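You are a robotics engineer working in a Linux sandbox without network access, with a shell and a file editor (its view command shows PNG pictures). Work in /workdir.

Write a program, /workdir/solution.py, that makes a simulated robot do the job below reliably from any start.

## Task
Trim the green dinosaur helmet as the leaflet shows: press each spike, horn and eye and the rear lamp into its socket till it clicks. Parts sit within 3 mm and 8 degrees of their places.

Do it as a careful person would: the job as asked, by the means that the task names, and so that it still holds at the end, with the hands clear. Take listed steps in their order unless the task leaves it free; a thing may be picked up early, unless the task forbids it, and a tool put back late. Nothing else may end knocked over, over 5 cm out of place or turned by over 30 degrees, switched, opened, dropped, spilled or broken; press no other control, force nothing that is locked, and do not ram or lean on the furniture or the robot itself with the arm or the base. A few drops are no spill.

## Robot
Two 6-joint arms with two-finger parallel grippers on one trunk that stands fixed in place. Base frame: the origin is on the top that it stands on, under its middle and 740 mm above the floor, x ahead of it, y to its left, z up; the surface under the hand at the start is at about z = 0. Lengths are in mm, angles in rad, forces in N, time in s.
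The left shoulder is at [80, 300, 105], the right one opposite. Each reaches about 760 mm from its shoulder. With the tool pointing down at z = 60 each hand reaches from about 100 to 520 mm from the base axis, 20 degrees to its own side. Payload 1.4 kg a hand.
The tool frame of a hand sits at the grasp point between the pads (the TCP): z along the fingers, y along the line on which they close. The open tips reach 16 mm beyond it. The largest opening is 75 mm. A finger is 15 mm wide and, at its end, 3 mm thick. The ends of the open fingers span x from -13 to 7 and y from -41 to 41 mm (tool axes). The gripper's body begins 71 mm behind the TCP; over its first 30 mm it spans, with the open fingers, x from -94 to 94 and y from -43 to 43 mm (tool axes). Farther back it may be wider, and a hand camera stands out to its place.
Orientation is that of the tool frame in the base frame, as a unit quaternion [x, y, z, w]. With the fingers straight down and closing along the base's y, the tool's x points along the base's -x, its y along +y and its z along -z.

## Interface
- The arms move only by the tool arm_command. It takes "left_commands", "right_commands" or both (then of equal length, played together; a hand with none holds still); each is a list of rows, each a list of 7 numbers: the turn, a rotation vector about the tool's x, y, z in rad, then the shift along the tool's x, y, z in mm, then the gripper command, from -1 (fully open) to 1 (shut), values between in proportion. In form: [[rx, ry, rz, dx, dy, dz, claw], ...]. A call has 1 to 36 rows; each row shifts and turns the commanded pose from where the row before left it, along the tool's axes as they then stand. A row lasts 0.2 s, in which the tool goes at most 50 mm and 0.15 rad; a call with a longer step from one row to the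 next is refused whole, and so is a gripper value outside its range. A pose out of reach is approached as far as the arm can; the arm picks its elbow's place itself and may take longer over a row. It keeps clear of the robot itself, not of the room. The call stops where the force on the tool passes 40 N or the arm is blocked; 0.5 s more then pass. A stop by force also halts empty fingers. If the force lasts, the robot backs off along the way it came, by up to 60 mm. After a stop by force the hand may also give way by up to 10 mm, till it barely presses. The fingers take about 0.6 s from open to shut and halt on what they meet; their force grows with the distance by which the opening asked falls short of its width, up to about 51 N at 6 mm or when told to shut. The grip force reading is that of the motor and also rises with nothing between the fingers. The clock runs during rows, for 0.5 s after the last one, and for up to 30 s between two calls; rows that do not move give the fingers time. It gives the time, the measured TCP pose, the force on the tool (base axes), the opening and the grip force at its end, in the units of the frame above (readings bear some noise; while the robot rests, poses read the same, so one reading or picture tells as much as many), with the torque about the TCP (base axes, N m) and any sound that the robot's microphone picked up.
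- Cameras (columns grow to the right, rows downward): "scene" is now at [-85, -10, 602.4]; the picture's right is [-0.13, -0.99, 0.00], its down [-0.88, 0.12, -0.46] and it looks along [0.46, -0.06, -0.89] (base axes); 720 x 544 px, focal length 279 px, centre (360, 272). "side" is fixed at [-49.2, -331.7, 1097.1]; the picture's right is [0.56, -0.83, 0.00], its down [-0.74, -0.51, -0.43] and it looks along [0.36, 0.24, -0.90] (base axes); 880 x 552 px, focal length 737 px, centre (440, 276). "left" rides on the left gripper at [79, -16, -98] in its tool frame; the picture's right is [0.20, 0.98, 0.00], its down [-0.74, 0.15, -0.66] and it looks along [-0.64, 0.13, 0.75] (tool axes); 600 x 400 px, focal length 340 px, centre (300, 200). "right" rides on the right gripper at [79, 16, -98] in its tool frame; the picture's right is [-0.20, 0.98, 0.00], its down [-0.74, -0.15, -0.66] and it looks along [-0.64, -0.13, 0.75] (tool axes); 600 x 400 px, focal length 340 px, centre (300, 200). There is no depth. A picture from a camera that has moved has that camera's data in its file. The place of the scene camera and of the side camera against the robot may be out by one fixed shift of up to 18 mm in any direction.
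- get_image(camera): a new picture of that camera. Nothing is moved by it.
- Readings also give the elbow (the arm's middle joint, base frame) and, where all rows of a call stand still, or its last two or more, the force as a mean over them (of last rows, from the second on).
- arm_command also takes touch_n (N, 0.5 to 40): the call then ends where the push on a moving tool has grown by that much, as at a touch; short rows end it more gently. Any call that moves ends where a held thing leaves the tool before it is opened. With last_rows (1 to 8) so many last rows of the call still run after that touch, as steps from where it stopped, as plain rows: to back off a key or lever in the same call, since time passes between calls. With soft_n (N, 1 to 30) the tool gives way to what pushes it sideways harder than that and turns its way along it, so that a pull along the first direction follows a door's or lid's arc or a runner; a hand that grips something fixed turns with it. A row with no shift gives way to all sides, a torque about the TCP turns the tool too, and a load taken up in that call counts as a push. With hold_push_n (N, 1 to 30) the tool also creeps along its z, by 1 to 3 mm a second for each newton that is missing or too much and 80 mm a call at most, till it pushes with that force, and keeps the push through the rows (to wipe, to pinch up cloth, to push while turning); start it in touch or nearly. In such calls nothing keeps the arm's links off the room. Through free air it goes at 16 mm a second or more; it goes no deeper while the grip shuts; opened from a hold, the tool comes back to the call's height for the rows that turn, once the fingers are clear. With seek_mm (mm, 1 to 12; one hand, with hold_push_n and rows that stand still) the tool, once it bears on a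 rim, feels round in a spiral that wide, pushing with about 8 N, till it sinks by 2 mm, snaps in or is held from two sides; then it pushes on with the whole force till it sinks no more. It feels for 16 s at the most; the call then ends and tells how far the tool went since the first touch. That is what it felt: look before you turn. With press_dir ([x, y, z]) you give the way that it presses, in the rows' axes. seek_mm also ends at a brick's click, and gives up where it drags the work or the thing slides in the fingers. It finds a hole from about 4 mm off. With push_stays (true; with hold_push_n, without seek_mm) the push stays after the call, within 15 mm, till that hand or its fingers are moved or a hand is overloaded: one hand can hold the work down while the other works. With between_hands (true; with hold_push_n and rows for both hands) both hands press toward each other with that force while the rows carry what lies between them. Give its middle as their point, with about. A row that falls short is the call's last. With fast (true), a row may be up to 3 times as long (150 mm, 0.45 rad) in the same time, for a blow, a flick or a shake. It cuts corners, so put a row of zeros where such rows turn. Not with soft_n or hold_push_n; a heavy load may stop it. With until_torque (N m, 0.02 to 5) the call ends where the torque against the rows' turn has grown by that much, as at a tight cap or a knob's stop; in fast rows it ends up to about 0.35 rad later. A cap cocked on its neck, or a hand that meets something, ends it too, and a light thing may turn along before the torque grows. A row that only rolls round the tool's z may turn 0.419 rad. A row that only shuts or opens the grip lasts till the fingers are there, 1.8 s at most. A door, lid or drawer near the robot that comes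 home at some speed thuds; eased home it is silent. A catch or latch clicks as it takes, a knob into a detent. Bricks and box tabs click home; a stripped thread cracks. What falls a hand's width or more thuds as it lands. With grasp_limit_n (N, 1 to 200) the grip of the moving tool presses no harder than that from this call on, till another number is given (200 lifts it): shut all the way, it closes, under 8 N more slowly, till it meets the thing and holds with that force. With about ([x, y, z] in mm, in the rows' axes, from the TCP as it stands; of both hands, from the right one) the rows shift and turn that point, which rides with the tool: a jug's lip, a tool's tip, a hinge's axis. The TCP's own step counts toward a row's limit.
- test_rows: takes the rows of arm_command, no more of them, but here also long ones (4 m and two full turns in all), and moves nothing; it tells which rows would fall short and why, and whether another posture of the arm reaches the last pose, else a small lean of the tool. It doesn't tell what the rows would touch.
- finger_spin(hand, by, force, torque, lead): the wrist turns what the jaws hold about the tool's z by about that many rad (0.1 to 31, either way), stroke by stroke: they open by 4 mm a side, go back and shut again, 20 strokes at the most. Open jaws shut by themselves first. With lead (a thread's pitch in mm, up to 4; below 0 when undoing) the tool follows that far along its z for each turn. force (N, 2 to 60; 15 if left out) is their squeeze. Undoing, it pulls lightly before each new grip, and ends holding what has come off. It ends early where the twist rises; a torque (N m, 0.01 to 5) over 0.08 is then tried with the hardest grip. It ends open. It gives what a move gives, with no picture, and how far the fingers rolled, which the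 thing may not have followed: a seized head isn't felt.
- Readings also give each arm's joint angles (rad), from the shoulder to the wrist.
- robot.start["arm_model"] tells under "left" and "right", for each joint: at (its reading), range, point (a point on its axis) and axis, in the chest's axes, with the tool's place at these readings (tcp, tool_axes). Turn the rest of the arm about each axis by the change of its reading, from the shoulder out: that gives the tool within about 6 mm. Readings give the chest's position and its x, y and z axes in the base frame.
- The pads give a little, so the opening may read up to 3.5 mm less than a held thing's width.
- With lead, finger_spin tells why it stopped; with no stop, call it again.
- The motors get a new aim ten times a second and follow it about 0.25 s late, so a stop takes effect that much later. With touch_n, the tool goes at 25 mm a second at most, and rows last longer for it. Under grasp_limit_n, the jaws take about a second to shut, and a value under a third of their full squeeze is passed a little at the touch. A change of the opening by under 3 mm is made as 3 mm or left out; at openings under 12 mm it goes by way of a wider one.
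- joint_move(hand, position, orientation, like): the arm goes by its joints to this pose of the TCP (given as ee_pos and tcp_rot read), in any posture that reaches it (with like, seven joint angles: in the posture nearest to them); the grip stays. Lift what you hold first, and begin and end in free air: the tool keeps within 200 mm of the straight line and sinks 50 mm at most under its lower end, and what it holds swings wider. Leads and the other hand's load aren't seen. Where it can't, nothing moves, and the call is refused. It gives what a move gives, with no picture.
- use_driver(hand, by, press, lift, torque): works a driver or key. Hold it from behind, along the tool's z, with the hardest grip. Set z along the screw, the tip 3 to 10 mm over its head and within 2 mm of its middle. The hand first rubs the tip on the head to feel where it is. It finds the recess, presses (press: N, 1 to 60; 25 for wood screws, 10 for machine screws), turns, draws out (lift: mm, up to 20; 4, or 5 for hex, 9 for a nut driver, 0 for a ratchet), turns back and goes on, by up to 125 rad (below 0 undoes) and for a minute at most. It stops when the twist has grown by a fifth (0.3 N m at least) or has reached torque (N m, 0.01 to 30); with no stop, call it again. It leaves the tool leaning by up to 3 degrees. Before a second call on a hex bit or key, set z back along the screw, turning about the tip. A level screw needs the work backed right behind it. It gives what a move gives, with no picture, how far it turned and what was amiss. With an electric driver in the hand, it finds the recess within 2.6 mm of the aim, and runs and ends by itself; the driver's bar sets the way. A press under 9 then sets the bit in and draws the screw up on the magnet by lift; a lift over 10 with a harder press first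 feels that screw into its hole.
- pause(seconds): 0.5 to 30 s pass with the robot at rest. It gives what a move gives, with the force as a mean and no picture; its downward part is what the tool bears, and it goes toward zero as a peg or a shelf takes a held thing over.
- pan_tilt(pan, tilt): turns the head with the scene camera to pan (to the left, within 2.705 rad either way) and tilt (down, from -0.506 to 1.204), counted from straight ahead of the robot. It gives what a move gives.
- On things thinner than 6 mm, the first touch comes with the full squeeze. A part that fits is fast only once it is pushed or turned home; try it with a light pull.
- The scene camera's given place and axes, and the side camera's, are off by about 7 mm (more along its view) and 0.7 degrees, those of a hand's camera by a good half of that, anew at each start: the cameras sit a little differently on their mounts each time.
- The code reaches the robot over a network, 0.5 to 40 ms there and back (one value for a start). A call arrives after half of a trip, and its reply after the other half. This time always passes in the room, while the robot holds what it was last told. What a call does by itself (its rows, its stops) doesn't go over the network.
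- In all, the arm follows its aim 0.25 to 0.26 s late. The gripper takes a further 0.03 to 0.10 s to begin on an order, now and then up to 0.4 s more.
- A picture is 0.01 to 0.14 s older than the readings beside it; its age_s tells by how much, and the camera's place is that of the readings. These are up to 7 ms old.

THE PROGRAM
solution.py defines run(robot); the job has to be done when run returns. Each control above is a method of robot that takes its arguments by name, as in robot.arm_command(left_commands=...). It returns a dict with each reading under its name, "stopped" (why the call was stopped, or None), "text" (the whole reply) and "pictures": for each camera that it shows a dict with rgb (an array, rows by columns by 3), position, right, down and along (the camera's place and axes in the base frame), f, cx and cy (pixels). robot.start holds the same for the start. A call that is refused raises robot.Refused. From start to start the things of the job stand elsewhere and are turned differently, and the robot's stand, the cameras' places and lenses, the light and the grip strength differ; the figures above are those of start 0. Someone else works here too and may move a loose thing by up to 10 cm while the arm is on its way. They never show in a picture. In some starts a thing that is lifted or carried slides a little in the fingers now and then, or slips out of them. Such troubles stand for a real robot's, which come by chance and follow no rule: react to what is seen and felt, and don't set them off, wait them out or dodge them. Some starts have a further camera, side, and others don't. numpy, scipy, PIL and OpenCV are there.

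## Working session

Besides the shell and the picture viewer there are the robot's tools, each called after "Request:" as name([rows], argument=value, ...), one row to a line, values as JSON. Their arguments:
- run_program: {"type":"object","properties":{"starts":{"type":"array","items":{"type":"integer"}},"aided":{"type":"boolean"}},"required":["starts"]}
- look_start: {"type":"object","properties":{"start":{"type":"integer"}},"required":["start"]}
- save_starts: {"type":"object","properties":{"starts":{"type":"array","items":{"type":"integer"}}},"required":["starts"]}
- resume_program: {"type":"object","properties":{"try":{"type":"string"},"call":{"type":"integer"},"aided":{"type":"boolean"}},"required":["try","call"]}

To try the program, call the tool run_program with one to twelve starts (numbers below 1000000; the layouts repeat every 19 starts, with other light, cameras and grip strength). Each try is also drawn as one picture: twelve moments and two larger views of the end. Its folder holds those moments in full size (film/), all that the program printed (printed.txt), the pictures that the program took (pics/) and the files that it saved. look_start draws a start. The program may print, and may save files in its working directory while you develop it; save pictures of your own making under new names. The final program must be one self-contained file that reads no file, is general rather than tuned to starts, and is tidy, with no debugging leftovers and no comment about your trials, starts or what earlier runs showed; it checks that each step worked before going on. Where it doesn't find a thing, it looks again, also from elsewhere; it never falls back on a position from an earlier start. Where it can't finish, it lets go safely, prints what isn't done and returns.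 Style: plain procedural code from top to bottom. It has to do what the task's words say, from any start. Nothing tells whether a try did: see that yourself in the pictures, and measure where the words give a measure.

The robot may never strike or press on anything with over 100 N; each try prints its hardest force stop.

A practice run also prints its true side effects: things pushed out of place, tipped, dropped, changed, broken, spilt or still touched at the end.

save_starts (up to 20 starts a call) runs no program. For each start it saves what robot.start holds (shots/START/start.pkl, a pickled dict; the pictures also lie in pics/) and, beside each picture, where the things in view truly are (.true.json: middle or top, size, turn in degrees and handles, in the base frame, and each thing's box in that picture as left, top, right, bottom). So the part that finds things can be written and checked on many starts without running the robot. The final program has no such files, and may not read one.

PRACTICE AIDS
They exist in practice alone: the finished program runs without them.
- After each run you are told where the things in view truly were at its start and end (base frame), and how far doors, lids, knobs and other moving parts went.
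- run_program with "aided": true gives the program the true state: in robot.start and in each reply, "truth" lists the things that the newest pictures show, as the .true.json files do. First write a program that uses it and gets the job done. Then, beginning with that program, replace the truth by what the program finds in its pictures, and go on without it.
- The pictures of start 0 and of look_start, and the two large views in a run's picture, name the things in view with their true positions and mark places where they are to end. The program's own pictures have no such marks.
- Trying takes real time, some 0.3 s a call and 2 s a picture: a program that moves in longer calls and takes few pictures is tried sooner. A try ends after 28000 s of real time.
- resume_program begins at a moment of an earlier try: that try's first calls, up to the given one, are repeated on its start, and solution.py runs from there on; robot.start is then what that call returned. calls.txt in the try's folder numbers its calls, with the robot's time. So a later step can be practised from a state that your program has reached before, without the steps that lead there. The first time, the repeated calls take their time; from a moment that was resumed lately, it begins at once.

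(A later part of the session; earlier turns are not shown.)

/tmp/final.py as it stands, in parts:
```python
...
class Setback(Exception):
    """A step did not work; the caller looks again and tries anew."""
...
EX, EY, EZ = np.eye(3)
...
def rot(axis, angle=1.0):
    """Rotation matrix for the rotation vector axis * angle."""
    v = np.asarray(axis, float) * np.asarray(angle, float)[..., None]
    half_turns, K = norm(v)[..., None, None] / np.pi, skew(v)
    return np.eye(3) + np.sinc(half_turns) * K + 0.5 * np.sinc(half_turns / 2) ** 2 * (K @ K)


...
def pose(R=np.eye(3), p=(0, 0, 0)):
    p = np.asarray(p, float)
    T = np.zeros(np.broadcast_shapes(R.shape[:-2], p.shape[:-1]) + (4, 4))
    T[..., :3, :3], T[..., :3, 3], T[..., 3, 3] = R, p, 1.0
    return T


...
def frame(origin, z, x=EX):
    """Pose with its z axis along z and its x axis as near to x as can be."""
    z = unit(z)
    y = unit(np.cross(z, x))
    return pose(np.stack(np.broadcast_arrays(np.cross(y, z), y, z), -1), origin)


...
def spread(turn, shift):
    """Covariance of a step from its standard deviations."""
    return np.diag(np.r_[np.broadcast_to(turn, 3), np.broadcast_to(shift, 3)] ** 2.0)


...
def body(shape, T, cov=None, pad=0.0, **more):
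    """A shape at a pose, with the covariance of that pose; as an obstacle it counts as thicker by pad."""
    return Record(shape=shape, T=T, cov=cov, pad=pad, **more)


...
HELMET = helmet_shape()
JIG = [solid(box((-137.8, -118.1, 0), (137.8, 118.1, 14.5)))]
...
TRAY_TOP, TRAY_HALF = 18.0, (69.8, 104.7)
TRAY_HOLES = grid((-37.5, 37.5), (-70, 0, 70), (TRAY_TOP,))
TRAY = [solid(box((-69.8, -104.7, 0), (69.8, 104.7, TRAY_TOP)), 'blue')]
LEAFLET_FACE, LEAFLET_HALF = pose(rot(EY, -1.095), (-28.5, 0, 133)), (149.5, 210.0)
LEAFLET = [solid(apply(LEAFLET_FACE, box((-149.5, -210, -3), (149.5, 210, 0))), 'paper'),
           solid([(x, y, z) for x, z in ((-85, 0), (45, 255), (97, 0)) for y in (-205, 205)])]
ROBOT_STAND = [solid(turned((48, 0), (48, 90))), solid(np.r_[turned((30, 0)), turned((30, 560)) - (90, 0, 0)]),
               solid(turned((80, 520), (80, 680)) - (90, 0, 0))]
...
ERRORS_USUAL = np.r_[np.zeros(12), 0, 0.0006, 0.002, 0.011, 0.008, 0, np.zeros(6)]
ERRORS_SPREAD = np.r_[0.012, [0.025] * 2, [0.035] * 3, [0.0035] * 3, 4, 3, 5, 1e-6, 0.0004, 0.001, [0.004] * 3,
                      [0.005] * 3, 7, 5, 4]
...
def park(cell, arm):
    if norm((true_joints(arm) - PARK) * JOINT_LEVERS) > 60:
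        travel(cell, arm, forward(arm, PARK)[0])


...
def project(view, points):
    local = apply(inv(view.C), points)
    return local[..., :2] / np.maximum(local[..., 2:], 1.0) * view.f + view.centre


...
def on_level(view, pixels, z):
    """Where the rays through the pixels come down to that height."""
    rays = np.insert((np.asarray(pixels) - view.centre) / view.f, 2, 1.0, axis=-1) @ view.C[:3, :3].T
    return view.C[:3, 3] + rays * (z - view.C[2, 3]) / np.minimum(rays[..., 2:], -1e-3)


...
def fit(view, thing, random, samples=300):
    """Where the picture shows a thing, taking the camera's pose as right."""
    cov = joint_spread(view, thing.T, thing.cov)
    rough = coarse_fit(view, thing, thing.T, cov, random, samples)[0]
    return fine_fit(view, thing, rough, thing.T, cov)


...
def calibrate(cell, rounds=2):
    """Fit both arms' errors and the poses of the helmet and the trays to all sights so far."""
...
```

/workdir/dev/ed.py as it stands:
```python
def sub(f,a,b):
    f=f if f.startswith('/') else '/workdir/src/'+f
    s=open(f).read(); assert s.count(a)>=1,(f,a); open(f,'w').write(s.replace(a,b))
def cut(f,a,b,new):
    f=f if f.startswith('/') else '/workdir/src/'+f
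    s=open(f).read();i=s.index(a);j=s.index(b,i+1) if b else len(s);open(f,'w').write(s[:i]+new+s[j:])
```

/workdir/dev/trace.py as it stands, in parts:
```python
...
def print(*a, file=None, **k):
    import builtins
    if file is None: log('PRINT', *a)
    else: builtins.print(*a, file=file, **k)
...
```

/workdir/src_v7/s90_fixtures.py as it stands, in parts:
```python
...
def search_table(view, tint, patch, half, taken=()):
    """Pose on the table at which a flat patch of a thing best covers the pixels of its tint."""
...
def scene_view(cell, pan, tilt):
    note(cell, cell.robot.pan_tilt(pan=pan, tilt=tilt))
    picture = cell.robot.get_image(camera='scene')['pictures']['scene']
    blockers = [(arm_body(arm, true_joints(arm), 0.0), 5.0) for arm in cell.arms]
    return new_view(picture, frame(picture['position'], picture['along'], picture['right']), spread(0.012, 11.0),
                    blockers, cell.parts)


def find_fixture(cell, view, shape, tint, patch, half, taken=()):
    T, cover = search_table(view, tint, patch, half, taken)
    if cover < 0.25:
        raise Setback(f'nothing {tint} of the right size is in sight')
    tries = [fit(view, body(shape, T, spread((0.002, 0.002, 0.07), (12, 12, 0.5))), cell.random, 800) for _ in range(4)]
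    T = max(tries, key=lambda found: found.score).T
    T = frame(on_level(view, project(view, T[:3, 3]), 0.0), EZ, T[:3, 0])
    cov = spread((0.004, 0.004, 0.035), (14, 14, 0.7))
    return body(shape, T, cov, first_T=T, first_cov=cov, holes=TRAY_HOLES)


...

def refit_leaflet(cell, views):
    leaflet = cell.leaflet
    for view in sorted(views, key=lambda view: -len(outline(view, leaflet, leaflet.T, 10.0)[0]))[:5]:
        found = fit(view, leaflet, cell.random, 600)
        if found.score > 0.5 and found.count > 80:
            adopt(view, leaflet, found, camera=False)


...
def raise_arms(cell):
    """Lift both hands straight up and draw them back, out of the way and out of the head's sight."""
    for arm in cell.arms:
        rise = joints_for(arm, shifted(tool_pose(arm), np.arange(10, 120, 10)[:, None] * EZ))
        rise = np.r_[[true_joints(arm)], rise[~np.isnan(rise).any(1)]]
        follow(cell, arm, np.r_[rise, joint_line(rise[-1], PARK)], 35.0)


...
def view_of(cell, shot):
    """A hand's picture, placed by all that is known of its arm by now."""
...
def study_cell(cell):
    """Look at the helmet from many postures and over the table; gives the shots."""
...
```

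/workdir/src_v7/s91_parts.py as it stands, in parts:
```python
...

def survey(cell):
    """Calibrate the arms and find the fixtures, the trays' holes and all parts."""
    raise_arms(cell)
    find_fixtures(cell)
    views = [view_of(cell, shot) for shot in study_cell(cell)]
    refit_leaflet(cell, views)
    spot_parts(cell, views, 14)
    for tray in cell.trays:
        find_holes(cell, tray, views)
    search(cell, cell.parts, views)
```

```bash
cd /workdir; sed -n 35,400p src/s4_motion.py; cat dev/ed.py
```

```text
def gravity_torques(side, q):
    """Rough torque of the arm's own weight about each joint, in N m."""
    T, links = forward(mounted(side), q)
    shoulder, elbow, bend, wrist = np.moveaxis(links, -2, 0)
    masses = [(1.3, (shoulder + elbow) / 2), (1.3, (elbow + bend) / 2), (0.7, (bend + wrist) / 2),
              (0.7, apply(T, (-40, 0, -100)))]
    swing = rot(EZ, -side * q[..., 0])
    lean_axis = side * (swing @ rot(EY, q[..., 1:4].sum(-1) - np.pi))[..., 0]
    joints = [(shoulder, swing[..., 1], 0), (elbow, swing[..., 1], 1), (bend, swing[..., 1], 2),
              (wrist, lean_axis, 3), (wrist, -side * T[..., :3, 2], 3)]
    torques = [sum(0.00981 * mass * (np.cross(middle - point, -EZ) * axis).sum(-1) for mass, middle in masses[first:])
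               for point, axis, first in joints]
    return np.stack([0 * torques[0]] + torques, -1)


def joint_errors(side, q, errors):
    return errors[..., :6] + errors[..., 12:18] * gravity_torques(side, q)


def calibrated_base(side, errors):
    return nudged(mounted(side).base, errors[..., 18:])


def true_joints(arm):
    return arm.q + joint_errors(arm.side, arm.q, arm.errors)


def tool_pose(arm):
    return forward(arm, true_joints(arm))[0]


def readings_for(arm, q):
    return q - joint_errors(arm.side, q - arm.errors[:6], arm.errors)


def joint_margin(arm, q):
    q = readings_for(arm, q)
    return np.nan_to_num(np.minimum(q - JOINT_LOW, JOINT_HIGH - q).min(-1), nan=-1.0)


def joints_for(arm, T):
    """True joint angles for a tool pose, kept within the joints' ranges."""
    q = inverse(arm, T)
    errors = q - readings_for(arm, q)
    return np.clip(q, JOINT_LOW + errors + 0.025, JOINT_HIGH + errors - 0.025)


def tool_balls(arm):
    """The balls of the hand as it is now, with what it holds."""
    balls = hand_balls(arm.side, arm.opening)
    if arm.held is None:
        return balls
    points = apply(arm.in_hand, arm.held.kind.probes)
    return np.r_[balls, np.c_[points, np.full(len(points), 1.0)]]


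# ---------------------------------------------------------------- moving

def note(cell, reply):
    """Take the readings, and listen: a part snaps as it latches and pops as it comes loose again."""
    for arm in cell.arms:
        take_reading(arm, reply)
    for sound in re.findall(r'snap|click|pop', reply['text']):
        cell.clicked = sound != 'pop'
    return reply


def call(cell, control, **arguments):
    try:
        return note(cell, getattr(cell.robot, control)(**arguments))
    except cell.robot.Refused as refusal:
        raise Setback(f'{control} was refused: {refusal}') from None


def within_range(aims):
    return np.clip(aims, JOINT_LOW + 0.015, JOINT_HIGH - 0.015)


def take_up(cell, arm):
    """If the motors' aim is not known, aim at where the arm is. Close to its own body the robot may refuse that."""
    if arm.aim is not None:
        return
    arm.aim, arm.aim_is_sure = within_range(arm.q + arm.droop), True
    T = forward(mounted(arm.side), arm.aim)[0]
    try:
        call(cell, 'joint_move', hand=arm.name, position=T[:3, 3].tolist(), like=np.insert(arm.aim, 2, 0).tolist(),
             orientation=Rotation.from_matrix(T[:3, :3]).as_quat().tolist())
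    except Setback:
        arm.aim_is_sure = False


def rows_through(arm, aims):
    poses = forward(mounted(arm.side), aims)[0]
    steps = inv(poses[:-1]) @ poses[1:]
    return np.c_[rotvec(steps[:, :3, :3]), steps[:, :3, 3], np.full(len(steps), arm.claw)]


def send(cell, arm, aims):
    """Lead the motors through these joint aims, one a row; a step that is too long for a row is split."""
    take_up(cell, arm)
    aims = np.r_[[arm.aim], within_range(aims)]
    while True:
        rows = rows_through(arm, aims)
        long = np.flatnonzero((norm(rows[:, :3]) > 0.147) | (norm(rows[:, 3:6]) > 49))
        if not len(long):
            break
        aims = np.insert(aims, long + 1, (aims[long] + aims[long + 1]) / 2, axis=0)
    arm.aim = None
    for first in range(0, len(rows), 36):
        reply = call(cell, 'arm_command', **{arm.name + '_commands': rows[first:first + 36].tolist()})
        if reply['stopped']:
            raise Setback(f'the {arm.name} arm was stopped: {reply["stopped"]}')
        if 'out of reach' in reply['text']:
            arm.refused = np.r_[arm.refused, [true_joints(arm)]]
            raise Setback(f'the {arm.name} arm fell short')
    arm.aim = aims[-1] if arm.aim_is_sure else None


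def check_reach(cell, arm, path):
    """Ask the robot whether it would follow a path; it keeps clear of its own body by rules of its own."""
    take_up(cell, arm)
    path = path[np.unique(np.linspace(len(path) - 1, 0, 36).astype(int))]
    rows = rows_through(arm, np.r_[[arm.aim], within_range(readings_for(arm, path) + arm.droop)])
    try:
        short = re.search(r'short: row (\d+)', cell.robot.test_rows(**{arm.name + '_commands': rows.tolist()})['text'])
    except cell.robot.Refused:
        return
    if short and arm.aim_is_sure:
        arm.refused = np.r_[arm.refused, [path[int(short[1]) - 1]]]
        raise Setback(f'the {arm.name} arm would fall short')


def in_rows(arm, path, pace):
    """Thin a dense joint path out to one point a row, with at most the given steps and gentle ends."""
    poses = forward(arm, path)[0]
    moves = step_between(poses[:-1], poses[1:])
    lengths = np.maximum(norm(moves[:, 3:]), 350 * norm(moves[:, :3])) + 1e-9
    along = np.r_[0, np.cumsum(lengths)]
    pace = np.broadcast_to(pace, along.shape).copy()
    pace[[0, -1]] = np.minimum(pace[[0, -1]], 6.0)
    pace = np.sqrt((pace ** 2 + 30 * abs(along[:, None] - along)).min(1))
    rows = np.r_[0, np.cumsum(lengths * 2 / (pace[:-1] + pace[1:]))]
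    marks = np.linspace(0, rows[-1], int(rows[-1]) + 2)[1:]
    return np.stack([np.interp(marks, rows, joint) for joint in path.T], 1)


def follow(cell, arm, path, pace, free=True):
    """Move through true joint angles, leading each joint by as much as its friction holds it back."""
    take_up(cell, arm)
    pace = np.broadcast_to(pace, len(path))
    goals = in_rows(arm, np.r_[[arm.q], readings_for(arm, path)], np.r_[pace[0], pace])
    aims, reached, ways, strain = [arm.aim], arm.q, np.zeros(6), arm.aim - arm.q - arm.droop
    for goal in goals:
        moving = abs(goal - reached) * JOINT_LEVERS > 0.35
        ways, reached = np.where(moving, np.sign(goal - reached), ways), np.where(moving, goal, reached)
        drag = np.clip(ways * strain, arm.drag, arm.drag + 0.006 * (len(goals) == 1))
        aims.append(np.where(moving, goal + arm.droop + ways * drag, aims[-1]))
    send(cell, arm, aims[1:])
    if free and norm((reached - arm.q) * JOINT_LEVERS) > 26:
        arm.aim = None
        raise Setback(f'something holds the {arm.name} arm back')
    if free and arm.aim is not None:
        surprise = np.clip(ways * (arm.aim - arm.q - arm.droop) - arm.drag, -0.01, 0.01) * abs(ways)
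        surprise = np.where(ways * (reached - arm.q) > 0, np.maximum(surprise, 0), surprise)
        arm.droop, arm.drag = arm.droop + 0.22 * ways * surprise, np.maximum(arm.drag + 0.05 * surprise, 0.002)


def joint_line(a, b):
    return np.linspace(a, b, int(norm((b - a) * JOINT_LEVERS) / 10) + 2)[1:]


def height_of(arm, q, balls):
    return clearance(*arm_balls(arm, q, balls), [], far=200.0)


def way_out(arm, T, up, balls, obstacles):
    """Joint path from a pose straight along up till there is room all round, and for unknown parts below."""
    path = joints_for(arm, shifted(T, np.arange(0, 100, 4.0)[:, None] * up))
    path = path[np.cumsum(~(path[:, 2] > min(path[0, 2] - 0.01, 0.6))) == 0]
    if not len(path):
        raise Setback('a pose is out of reach')
    gaps = gaps_apart(arm, path, balls, grouped(arm, path[:1], balls, obstacles, ROOM), ROOM + 4)
    usable = np.cumsum((gaps < np.minimum(gaps[0] - 3.0, 3.0)).any(1)) == 0
    room = 4 * np.minimum(gaps[:, 0], HEADROOM + ROOM + 4) - (np.maximum(ROOM + 4 - gaps, 0) ** 2).sum(1)
    return path[:np.argmax(room - 1e3 * ~usable) + 1]


def way_between(cell, arm, start, goal, balls, obstacles):
    """Short joint path between two postures, by way of raised and random ones.

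    Where an end lies close to an obstacle, the path may be as close to that one, but only near that end.
    """
    ends = np.array([start, goal])
    groups = grouped(arm, ends, balls, obstacles, ROOM + 2)
    headroom = np.r_[HEADROOM, np.zeros(len(groups) + 1)]
    at_ends = gaps_apart(arm, ends, balls, groups, ROOM + 2) - 1.5

    def is_free(q, need):
        leave = 0.06 * norm((q[:, None] - ends) * JOINT_LEVERS)[..., None] * (headroom == 0)
        needed = np.minimum(need + headroom, (at_ends + leave).min(1))
        return (gaps_apart(arm, q, balls, groups, ROOM + 2) >= needed).all(1)

    raised = joints_for(arm, shifted(forward(arm, ends)[0][:, None], np.array([40, 90, 160, 250])[:, None] * EZ))
    folded = [np.r_[end[0], lift, 1.55, 1.0, end[4:]]
              for end in (start, (start + goal) / 2, goal) for lift in (-0.35, 0.1)]
    nodes = np.r_[ends, raised.reshape(-1, 6), folded]
    for extra, need in ((0, ROOM), (40, ROOM), (60, 11.0), (120, 7.0)):
        between = start + np.clip(cell.random.uniform(-0.3, 1.3, (extra, 1)), 0, 1) * (goal - start)
        scatter = cell.random.normal((0, -0.2, 0, -0.1, 0, 0), 0.3, (extra, 6)) * cell.random.uniform(0.3, 1.2, (extra, 1))
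        nodes = np.r_[nodes, between + scatter]
        nodes = nodes[(joint_margin(arm, nodes) > 0.025) | (np.arange(len(nodes)) < 2)]
        nodes = nodes[is_free(nodes, need)]
        lengths = norm((nodes[:, None] - nodes) * JOINT_LEVERS) + 30
        checked = set()
        for _ in range(150):
            previous = shortest_path(lengths, indices=0, return_predecessors=True)[1]
            if previous[1] < 0:
                break
            stops = [1]
            while stops[0] != 0:
                stops.insert(0, previous[stops[0]])
            for a, b in set(zip(stops, stops[1:])) - checked:
                checked.add((a, b))
                if not is_free(joint_line(nodes[a], nodes[b]), need).all():
                    lengths[a, b] = lengths[b, a] = np.inf
            if all(np.isfinite(lengths[a, b]) for a, b in zip(stops, stops[1:])):
                return np.vstack([joint_line(nodes[a], nodes[b]) for a, b in zip(stops, stops[1:])])
    raise Setback(f'no free way for the {arm.name} arm')


def obstacles_for(cell, arm):
    other = other_arm(cell, arm)
    return guarded(cell, surroundings(cell, arm.held), 3.0) + [arm_body(other, true_joints(other), 35.0)]


def travel(cell, arm, goal, up=EZ, opening=None, onward=0.0):
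    """Move to a tool pose round all obstacles, leaving along arm.way_up and arriving against up.

    The arm has to be able to go onward from there by that much.
    """
    obstacles, balls = obstacles_for(cell, arm), tool_balls(arm)
    if opening is not None:
        balls = np.r_[balls, hand_balls(arm.side, opening)[:2 * len(FINGER_BALLS)]]
    leaving = way_out(arm, tool_pose(arm), arm.way_up, balls, obstacles)
    if len(leaving) > 1:
        follow(cell, arm, leaving, np.clip(1.3 * arm_clearance(arm, leaving, balls, obstacles), 9.0, 30.0))
    if opening is not None and claw_for(opening) != arm.claw:
        set_opening(cell, arm, opening)
    arm.base = calibrated_base(arm.side, arm.errors)
    arriving = way_out(arm, goal, up, balls, obstacles)[::-1]
    path = np.r_[way_between(cell, arm, true_joints(arm), arriving[0], balls, obstacles), arriving]
    check_reach(cell, arm, np.r_[path, [joints_for(arm, shifted(goal, -onward * up))]])
    arm.way_up = up
    follow(cell, arm, path, np.clip(1.3 * arm_clearance(arm, path, balls, obstacles), 9.0, 42.0))


def park(cell, arm):
    if norm((true_joints(arm) - PARK) * JOINT_LEVERS) > 60:
        travel(cell, arm, forward(arm, PARK)[0])


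def claw_for(opening):
    return float(np.clip(1 - opening / 37.5, -1, 1))


def set_opening(cell, arm, opening):
    arm.claw = claw_for(opening)
    take_up(cell, arm)
    send(cell, arm, [arm.aim])
def sub(f,a,b):
    f=f if f.startswith('/') else '/workdir/src/'+f
    s=open(f).read(); assert s.count(a)>=1,(f,a); open(f,'w').write(s.replace(a,b))
def cut(f,a,b,new):
    f=f if f.startswith('/') else '/workdir/src/'+f
    s=open(f).read();i=s.index(a);j=s.index(b,i+1) if b else len(s);open(f,'w').write(s[:i]+new+s[j:])
```

```bash
cd /workdir; cat > /tmp/e.py <<'E'
import sys; sys.path.insert(0,'dev')
from ed import *
cut('s90_fixtures.py','def find_fixture(','def refit_leaflet(','''def find_fixture(cell, view, shape, tint, patch, half, turns=(0.0, 0.0, -0.15, 0.15), taken=()):
    """Find a thing by its tint, then by its outline, which is tried at each of the turns."""
    T, cover = search_table(view, tint, patch, half, taken)
    if cover < 0.25:
        raise Setback(f'nothing {tint} of the right size is in sight')
    guesses = [body(shape, T @ pose(rot(EZ, turn)), spread((0.002, 0.002, 0.07), (12, 12, 0.5))) for turn in turns]
    found = max((fit(view, guess, cell.random, 800) for guess in guesses), key=lambda found: found.score)
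    T = frame(on_level(view, project(view, found.T[:3, 3]), 0.0), EZ, found.T[:3, 0])
    cov = spread((0.004, 0.004, 0.035), (14, 14, 0.7))
    return body(shape, T, cov, first_T=T, first_cov=cov, holes=TRAY_HOLES, score=found.score)


def find_fixtures(cell, view):
    """Find the helmet, the two trays and the leaflet in a view of the head's camera."""
    helmet = find_fixture(cell, view, HELMET, 'green', pose(p=(8, 0, 75)), (95, 80), np.arange(36) * np.pi / 18)
    if helmet.score < 0.45:
        raise Setback('the helmet is not clearly seen')
    leaflet = find_fixture(cell, view, LEAFLET, 'paper', LEAFLET_FACE, LEAFLET_HALF)
    trays = []
    for _ in range(2):
        trays.append(find_fixture(cell, view, TRAY, 'blue', pose(p=(0, 0, TRAY_TOP)), TRAY_HALF, taken=trays))
    cell.helmet, cell.leaflet, cell.trays, cell.jig = helmet, leaflet, trays, body(JIG, helmet.T)
    cell.fixtures = [helmet, cell.jig, leaflet, body(ROBOT_STAND, np.eye(4))] + trays


''')
sub('s90_fixtures.py','''    for arm in cell.arms:
        side, middle = arm.side, cell.helmet.T[:3, 3]
''','''    for arm in cell.arms:
        arm.sights, arm.errors, arm.errors_cov = [], ERRORS_USUAL, np.diag(ERRORS_SPREAD ** 2)
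    for arm in cell.arms:
        side, middle = arm.side, cell.helmet.T[:3, 3]
''')
sub('s90_fixtures.py','''        park(cell, arm)
    calibrate(cell, 4)
    return shots
''','''        park(cell, arm)
        if sum(sight.thing is cell.helmet for sight in arm.sights) < 2:
            raise Setback(f'the {arm.name} hand does not see the helmet where the head does')
    calibrate(cell, 4)
    return shots
''')
cut('s91_parts.py','def survey(cell):','    refit_leaflet(cell, views)','''def survey(cell):
    """Calibrate the arms and find the fixtures, the trays' holes and all parts."""
    raise_arms(cell)
    for pan, tilt in ((-0.25, 1.0), (-0.55, 0.9), (0.1, 0.9), (-0.25, 0.7), (-0.4, 1.15)):
        try:
            find_fixtures(cell, scene_view(cell, pan, tilt))
            views = [view_of(cell, shot) for shot in study_cell(cell)]
            break
        except Setback as setback:
            print('Looking again:', setback)
    else:
        raise Setback('the helmet, its trays and the leaflet were not all found')
''')
E
python /tmp/e.py; cat src/s[0-9]*.py > /tmp/final.py; python dev/undef.py /tmp/final.py; awk 'length>120{print FILENAME":"FNR": "$0}' src/s*.py; sed -n 120,200p dev/trace.py
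```

```text
undefined set()
unused {'run'}
apply shadows {'points'}
frame shadows {'x', 'z', 'y'}
mounted shadows {'side'}
forward shadows {'side'}
inverse shadows {'x', 'z', 'y', 'side'}
solid shadows {'points'}
mark shadows {'points'}
flat shadows {'outline'}
stack shadows {'outline', 'z'}
turned shadows {'z'}
pinch shadows {'tilt'}
part_kind shadows {'points'}
spike_kind shadows {'side'}
horn_kind shadows {'tilt'}
eye_kind shadows {'tilt'}
helmet_shape shadows {'side'}
finger_section shadows {'z'}
finger_balls shadows {'x', 'z'}
hand_shape shadows {'z', 'side'}
hand_balls shadows {'side'}
arm_balls shadows {'tool_balls'}
clearance shadows {'x', 'z', 'y'}
own_gap shadows {'points'}
arm_clearance shadows {'tool_balls'}
gaps_apart shadows {'tool_balls'}
grouped shadows {'tool_balls'}
gravity_torques shadows {'side'}
joint_errors shadows {'side'}
calibrated_base shadows {'side'}
tool_balls shadows {'points'}
take_up unused local {None}
check_reach unused local {None}
pad_cost shadows {'x', 'z'}
grips_of shadows {'points'}
room_at shadows {'z'}
camera_mount unused local {'down'}
camera_mount shadows {'side'}
camera_pose shadows {'side'}
hidden shadows {'enter', 'points'}
hidden_share shadows {'points'}
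covered shadows {'points'}
footprint shadows {'points'}
project shadows {'points'}
on_level shadows {'z'}
outline shadows {'points'}
pixel_slopes shadows {'points'}
coarse_fit shadows {'points'}
nearest_edges shadows {'points'}
fine_fit shadows {'points'}
calibrate shadows {'anchor'}
search_table shadows {'points'}
scene_view shadows {'tilt'}
find_holes shadows {'points'}
study_cell unused local {None}
study_cell shadows {'x', 'z', 'y', 'side'}
search unused local {None}
survey shadows {'tilt'}
rate_shoves shadows {'points'}
watch_pose shadows {'points'}
seat unused local {None}
seat shadows {'station'}
deliver shadows {'station'}
long [738, 1179, 1200, 1504, 1602, 1640, 1671, 1780, 2165, 2207]
src/s4_motion.py:243:         scatter = cell.random.normal((0, -0.2, 0, -0.1, 0, 0), 0.3, (extra, 6)) * cell.random.uniform(0.3, 1.2, (extra, 1))
src/s7_match.py:50:         edge, share = np.divmod(np.interp((np.arange(count) + 0.5) / max(count, 1) * along[-1], along, range(len(along))), 1)
src/s7_match.py:71:     lens = np.concatenate([np.broadcast_to(np.eye(2), (len(points), 2, 2)), -local[:, :2, None] / local[:, 2:, None]], 2)
src/s90_fixtures.py:155:     own = new_view(shot.picture, camera_mount(arm.side, arm.errors), arm.errors_cov[6:12, 6:12] + spread(0.001, 0.4), [])
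src/s91_parts.py:56:     guess, cov = body(kind.shape, T, RESTING_SPREAD, kind=kind, stands_for=part), spread((0.02, 0.02, 0.14), (5, 5, 0.8))
src/s91_parts.py:94:         weight = ~covered(view, places + 6 * EZ, by_parts=False) / np.maximum(norm(places - view.C[:3, 3]) / 400, 1) ** 2
src/s91_parts.py:125:             others = [view for view in views if view is not lead.view and not covered(view, lead.place[None] + 6 * EZ)[0]]
src/s92_handle.py:4: # arm.in_hand is the held part's pose in the tool's frame as last seen; arm.gripped is what it was when the fingers shut.
src/s92_handle.py:389:     """Put what the hand holds on an open spot, however it sits in the fingers; the hand leans, so a blade falls flat."""
src/s93_job.py:26:     costs = np.array([[getattr(plan_transfer(cell, part, socket), 'cost', 40.0) for socket in sockets] for part in parts])
Setback.__init__ = _init
def print(*a, file=None, **k):
    import builtins
    if file is None: log('PRINT', *a)
    else: builtins.print(*a, file=file, **k)
_run = run
def run(robot):
    import builtins
    try: _run(Spy(robot))
    except Exception: log(traceback.format_exc()); builtins.print(traceback.format_exc().split('\n')[-2])
    finally:
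        pickle.dump(TR.sends, open('sends.pkl', 'wb'))
        builtins.print('real', round(time.time() - TR.t0), 'sim', round(TR.now), 'clicked', sum(p.socket is not None for p in TR.cell.parts))
@wrap('check_helmet')
def _(old, cell):
    T = cell.helmet.T; ok = old(cell); log('CHECK', ok, f'{TR.fit.score:.2f}', dstep(step_between(T, cell.helmet.T))); return ok

@wrap('open_fingers')
def _(old, cell, arm):
    if arm.claw == 1.0: log('  OPEN', f'tip {tip_level(inv(arm.in_hand)):.1f}', 'clicked' if cell.clicked else '')
    old(cell, arm)
@wrap('draw_out')
def _(old, cell, arm, up):
    log('  DRAWOUT'); old(cell, arm, up)
```

```bash
cd /workdir; cat src/s5_plan.py; sed -n 1,34p src/s4_motion.py
```

```text
# ---------------------------------------------------------------- grips and regrips
# A grip is a tool pose in the part's frame. A station is a place where a part rests: a socket, a hole of a tray
# or a spot on the table. A part that can't go straight to its socket is gripped anew at stations on the way.

JOINT_STIFFNESS = np.array([80.0, 80.0, 80.0, 10.0, 10.0, 10.0]) * 1000
FINGER_GAP, TIP_LEVEL, BRUSH, HOVER, PUSH = 3.5, 2.5, 5.0, 24.0, 22.0
PITCHES = np.radians(np.r_[np.arange(-60, 91, 5), np.arange(100, 300, 10)])


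def pad_cost(faces, local):
    """How poorly a pad covers a face whose points lie like that in the tool's frame."""
    x, _, z = local.T
    inside = (z > 0) & (z < 16) & (x < FINGER_FRONT) & (x > np.maximum(finger_section(z)[0], -13))
    share = inside.sum() / min(len(x), 44)
    if share < (0.45 if faces.grade == FIRM else 0.33):
        return np.inf
    return 2.5 * max(1 - share, 0) + abs(faces.face[inside, 0].mean()) / 5 + 2.0 * (faces.grade == ROUGH)


def tip_level(tools):
    """How high over a part's foot the fingers end, for tool poses in its frame."""
    return (apply(tools, FINGER_BALLS[:, :3])[..., 2] - FINGER_BALLS[:, 3]).min(-1)


def grips_of(kind):
    """Grips all round each closing axis; a positive pitch swings the camera toward the peg."""
    grips, asides = [], np.arange(-10, 9, 1.5)
    for faces, pitch, depth in itertools.product(kind.pinches, PITCHES, np.arange(2, 24, 2.5)):
        R, points = rot(EY, -pitch) @ DOWN, np.insert(faces.face, 1, 0, axis=1)
        shifts = grid(asides, (0,), (depth,))
        tools = faces.T @ pose(R, points.mean(0) - shifts @ R.T)
        costs = np.array([pad_cost(faces, (points - points.mean(0)) @ R + shift) for shift in shifts])
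        costs += abs(asides + 2) / 50
        for k in {costs.argmin(), np.argmin(costs + 9 * (tip_level(tools) < 0.4) * (faces.grade != ROUGH))}:
            if costs[k] < np.inf:
                grips.append((tools[k], faces.width, costs[k], pitch, faces.grade))
    return Record(**dict(zip(('T', 'width', 'cost', 'pitch', 'grade'), map(np.array, zip(*grips)))))


def resting(kind, R, place):
    """Pose of a part that rests in that attitude on a level surface, its middle over the place."""
    middle = R @ (0, 0, (kind.height - PEG) / 2)
    return pose(R, place - np.array([middle[0], middle[1], (corners(kind.shape) @ R[2]).min()]))


def push_angles(arm, q, point, force):
    """How far the joints have to be asked beyond q to press at that point with that force."""
    moment = np.cross(point - forward(arm, q)[0][..., :3, 3], force)
    wrench = np.concatenate([moment, np.broadcast_to(force, moment.shape)], -1)
    return (wrench[..., None, :] @ jacobian(arm, q))[..., 0, :] / JOINT_STIFFNESS


def give(arm, q, home):
    """How far the motors' aim leads the tool in pressing a part home; past 130 mm or so the robot stops as blocked."""
    pressed = q + push_angles(arm, q, home[:3, 3], -PUSH * home[:3, 2])
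    return norm((forward(arm, pressed)[0] - forward(arm, q)[0])[..., :3, 3])


def grip_balls(arm, width, gap=FINGER_GAP):
    """The hand with its fingers both open and shut on that width."""
    return np.r_[hand_balls(arm.side, width + 2 * gap), hand_balls(arm.side, width)[:2 * len(FINGER_BALLS)]]


def station(kind, T, holder=None, up=EZ, toll=0.0, socket=None):
    turns = 24 if kind.round else 2
    return Record(poses=T @ pose(rot(EZ, np.arange(turns) * 2 * np.pi / turns)), holder=holder, up=up, toll=toll,
                  socket=socket)


def blind_cost(arm, tools, pitch):
    """At a high pitch the hand's camera sees a hole edge-on; the other hand must then be free and near to watch."""
    shoulder = mounted(-arm.side).base[:3, 3]
    crowded, remote = norm(apply(tools, -WRIST_TO_TCP) - shoulder) < 290, norm(tools[:, :3, 3] - shoulder) > 720
    return 4.0 * (crowded | remote) * np.clip((pitch - 0.3) / 0.5, 0, 1)


def posture_cost(arm, q):
    """Against a leaning wrist, a stretched or folded elbow, and postures near the robot's body or refused ones."""
    stand = clearance(*arm_balls(arm, q, hand_balls(arm.side, 40.0)), [body(ROBOT_STAND, np.eye(4))], 25.0, -np.inf)
    return (0.3 * (q[:, 4] - np.pi / 2) ** 2 + 5 * np.maximum(abs(q[:, 2] - 1.72) - 0.55, 0) ** 2
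            + 2.5 * np.maximum(1 - np.minimum(stand, own_gap(arm, q)) / 25, 0) ** 2
            + 3 * np.exp(-(from_refused(arm, q) / 80) ** 2).sum(1))


def station_costs(arm, grips, chosen, stations, obstacles, brush=0.0):
    """Cost of each chosen grip at each station and in each of its equivalent poses; infinite where it can't be.

    At a price, the hand may come that much nearer to the obstacles than its margins allow, and brush them.
    """
    poses, up = np.array([s.poses for s in stations]), np.array([s.up for s in stations])
    costs = np.full((len(stations), len(grips.T), poses.shape[1]), np.inf, np.float32)
    lowest = grips.T[chosen] @ np.array([(84, 0, -105, 1), (-82, 0, -60, 1), (1.5, 0, 15, 1), (0, 0, -1, 0)]).T
    index = np.argwhere((np.einsum('spi,gik->sgpk', poses[..., 2, :], lowest) > (21, 15, 1, -0.2)).all(-1))
    index[:, 1] = np.flatnonzero(chosen)[index[:, 1]]
    tools = poses[index[:, 0], index[:, 2]] @ grips.T[index[:, 1]]
    q = np.stack([inverse(arm, tools), inverse(arm, shifted(tools, HOVER * up[index[:, 0]]))], 1)
    leeway = grips.leeway[index[:, 1]]
    margin = joint_margin(arm, q).min(1) + leeway / 100
    for width in np.unique(grips.width):
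        keep = np.flatnonzero((margin > 0.03) & (grips.width[index[:, 1]] == width))
        balls = grip_balls(arm, width)
        keep = keep[height_of(arm, q[keep, 0], balls) + leeway[keep] > 0]
        gap = np.full(len(keep), 6.0)
        for level in (0, 1):
            gap = np.minimum(gap, arm_clearance(arm, q[keep, level], balls, obstacles, 6.0, -2.0 - brush))
            free = gap + leeway[keep] + brush > 0
            keep, gap = keep[free], gap[free]
        slack, joints = margin[keep], q[keep, 0]
        cost = 0.8 * (1 - gap / 6) ** 2 + 3 * np.maximum(-gap - leeway[keep], 0) + posture_cost(arm, joints)
        if stations[0].socket is not None and len(keep):
            pressed = joints + push_angles(arm, joints, poses[0, 0, :3, 3], -PUSH * up[0])
            slack = np.minimum(slack, joint_margin(arm, pressed) + 0.03)
            cost += np.maximum(give(arm, joints, poses[0, 0]) / 30 - 4, 0) ** 2
        cost += 1.5 * np.maximum(1 - slack / 0.2, 0) ** 2
        if stations[0].holder is not None:
            cost += blind_cost(arm, tools[keep], grips.pitch[index[keep, 1]])
        costs[tuple(index[keep].T)] = np.where(slack > 0.02, cost, np.inf)
    return costs


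def hole_stations(cell, part):
    """The free large holes of the trays, with the part turned in several ways."""
    others = [other.T[:3, 3] for other in cell.parts if other is not part and other.T is not None] + [(0, 0, 0)]
    yaws = [0.0] if part.kind.round else np.arange(12) * np.pi / 12
    return [station(part.kind, tray.T @ pose(rot(EZ, yaw), hole), tray, toll=2.0)
            for tray in cell.trays for hole in tray.holes for yaw in yaws
            if norm(others - apply(tray.T, hole)).min() > 35]


def room_at(cell, part, spots):
    """How far these spots on the table are from all but that part."""
    obstacles = surroundings(cell, part)
    return np.min([clearance(spots[:, None] + z * EZ, 0.0, obstacles, far=90, floor=-90) for z in (8, 150)], 0)


def open_spots(cell, part):
    """Some spots on the table, all round the helmet, that have room for a part."""
    spots = grid(np.arange(140, 520, 20), np.arange(-640, 420, 20), (0,))
    favourites = np.array([(190, 0), (190, -140), (200, 130), (330, 300), (500, 100), (230, -560), (480, -100)])
    room = room_at(cell, part, spots)
    chosen = np.unique(np.argmax(room - 0.25 * norm(spots[:, :2] - favourites[:, None]), 1))
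    return spots[chosen[room[chosen] > min(50, room[chosen].max() - 1)]]


def table_stations(cell, part):
    """The open spots, with the part lying in several directions."""
    kind = part.kind
    return [station(kind, resting(kind, rot(EZ, yaw) @ R, spot), toll=4.0 if kind.round else 2.5)
            for spot in open_spots(cell, part) for R in kind.lying for yaw in np.arange(12) * np.pi / 6]


def grips_for(cell, part, obstacles):
    """A part's grips and, for each arm, what they cost to take now; after setbacks the choice is varied."""
    if part.kind.grips is None:
        part.kind.grips = grips_of(part.kind)
    grips = Record(**{name: values.copy() for name, values in vars(part.kind.grips).items()})
    grips.cost += cell.random.uniform(0, 0.5 * min(cell.setbacks, 4), len(grips.T))
    grips.leeway, grips.failed, start = np.zeros(len(grips.T)), np.zeros((2, len(grips.T))), station(part.kind, part.T)
    first = np.full((2, len(grips.T), len(start.poses)), np.inf)
    for a, arm in enumerate(cell.arms):
        for grip in [grip for name, grip in part.given_up if name == arm.name]:
            grips.failed[a] += 1.5 * (grips.width == grips.width[grip]) * (abs(grips.pitch - grips.pitch[grip]) < 0.15)
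        if arm.held is part:
            grips.T[arm.grip], grips.leeway[arm.grip], first[a, arm.grip] = inv(arm.in_hand), 2.0, 0.0
            grips.failed[a, arm.grip] += 2.0 * arm.failures ** 2
        elif other_arm(cell, arm).held is not part:
            around = guarded(cell, obstacles, 7.0) + [arm_body(other_arm(cell, arm), PARK, 0.0)]
            first[a] = station_costs(arm, grips, grips.cost < np.inf, [start], around, BRUSH)[0]
    return grips, start, first


def plan_transfer(cell, part, socket):
    """The first leg of the cheapest way to bring a part into the socket.

    Gives None where the part can't be gripped, and a leg without a station where no grip leads on.
    """
    obstacles, home = surroundings(cell, part), seat_of(cell, socket)
    grips, start, first = grips_for(cell, part, obstacles)
    if first.min() == np.inf:
        return None
    tiers = [(lambda: [station(part.kind, home, cell.helmet, home[:3, 2], socket=socket)], grips.grade == FIRM, 3.0),
             (lambda: hole_stations(cell, part), (abs(grips.pitch) < 1.1) & (grips.grade != ROUGH), 7.0),
             (lambda: table_stations(cell, part), (first.min((0, 2)) < np.inf) | (grips.grade != ROUGH), np.inf)]
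    stations, costs = [], np.zeros((2, 0) + first.shape[1:], np.float32)
    for more, chosen, good_enough in tiers:
        new = more()
        if not new:
            continue
        stations += new
        around = obstacles if new[0].socket else guarded(cell, obstacles, 6.0)
        costs = np.concatenate([costs, [station_costs(arm, grips, chosen, new, around) for arm in cell.arms]], 1)
        best, tolls = costs.min(-1), np.array([s.toll for s in stations])
        best[:, 0] += 0.6 * (grips.pitch - 0.45) ** 2 + 0.4 * np.maximum(TIP_LEVEL - tip_level(grips.T), 0)
        best[:, 0] += grips.cost + grips.failed
        remaining = np.r_[0, np.full(len(stations) - 1, np.inf)]
        for _ in range(3):
            onward = (best + remaining[:, None]).min(1) + grips.cost
            remaining[1:] = (tolls + (best + onward[:, None]).min((0, 2)))[1:]
        total = best + remaining[:, None] + (first.min(-1) + grips.cost)[:, None]
        if total.min() < good_enough:
            a, s, g = np.unravel_index(total.argmin(), total.shape)
            return Record(part=part, arm=cell.arms[a], grip=g, cost=total.min(), station=stations[s],
                          start=start.poses[first[a, g].argmin()], goal=stations[s].poses[costs[a, s, g].argmin()])
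    a, g, turn = np.unravel_index(np.argmin(first + grips.cost[:, None]), first.shape)
    return Record(part=part, arm=cell.arms[a], grip=g, cost=30.0, station=None, start=start.poses[turn])


def seat_of(cell, socket):
    return cell.helmet.T @ socket.T


# ---------------------------------------------------------------- the arms as they truly stand
# arm.q is the reading and arm.aim what the motors were told. arm.errors holds the joints' offsets, the step of the
# camera on its mount, the joints' sag and the step of the arm's foot. A close picture may shift arm.base further,
# which then holds until the arm travels on. A joint comes to rest short of its aim by arm.droop, and by arm.drag
# against the way that it last went; both are learnt from every free move.

PARK = np.array([-0.8, 0.0, 1.1, 1.3, np.pi / 2, 0.0])
USUAL_DRAG = np.radians([0.23, 0.53, 0.5, 0.42, 0.35, 0.35])
ERRORS_USUAL = np.r_[np.zeros(12), 0, 0.0006, 0.002, 0.011, 0.008, 0, np.zeros(6)]
ERRORS_SPREAD = np.r_[0.012, [0.025] * 2, [0.035] * 3, [0.0035] * 3, 4, 3, 5, 1e-6, 0.0004, 0.001, [0.004] * 3,
                      [0.005] * 3, 7, 5, 4]
ROOM, HEADROOM = 16.0, 42.0


def new_arm(name, reply):
    arm = Record(name=name, side=SIDES[name], base=mounted(SIDES[name]).base, aim=None, claw=-1.0, way_up=EZ,
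                 errors=ERRORS_USUAL, errors_cov=np.diag(ERRORS_SPREAD ** 2), sights=[], held=None, sees_held=False,
                 droop=np.zeros(6), drag=USUAL_DRAG, aim_is_sure=False, refused=np.zeros((0, 6)))
    take_reading(arm, reply)
    return arm


def take_reading(arm, reply):
    """The tool's pose reads more steadily than the joints do, so it is used to sharpen them."""
    q, chain = np.delete(np.array(reply[arm.name + '_joint angles'], float), 2), mounted(arm.side)
    read = pose(Rotation.from_quat(reply[arm.name + '_tcp_rot']).as_matrix(), reply[arm.name + '_ee_pos'])
    scale = np.repeat((1.0, 0.01), 3)
    slopes = np.r_[scale[:, None] * jacobian(chain, q), np.eye(6)]
    arm.q = q + np.linalg.pinv(slopes)[:, :6] @ (scale * step_between(forward(chain, q)[0], read))
    arm.opening = reply[arm.name + '_grip_width']
```

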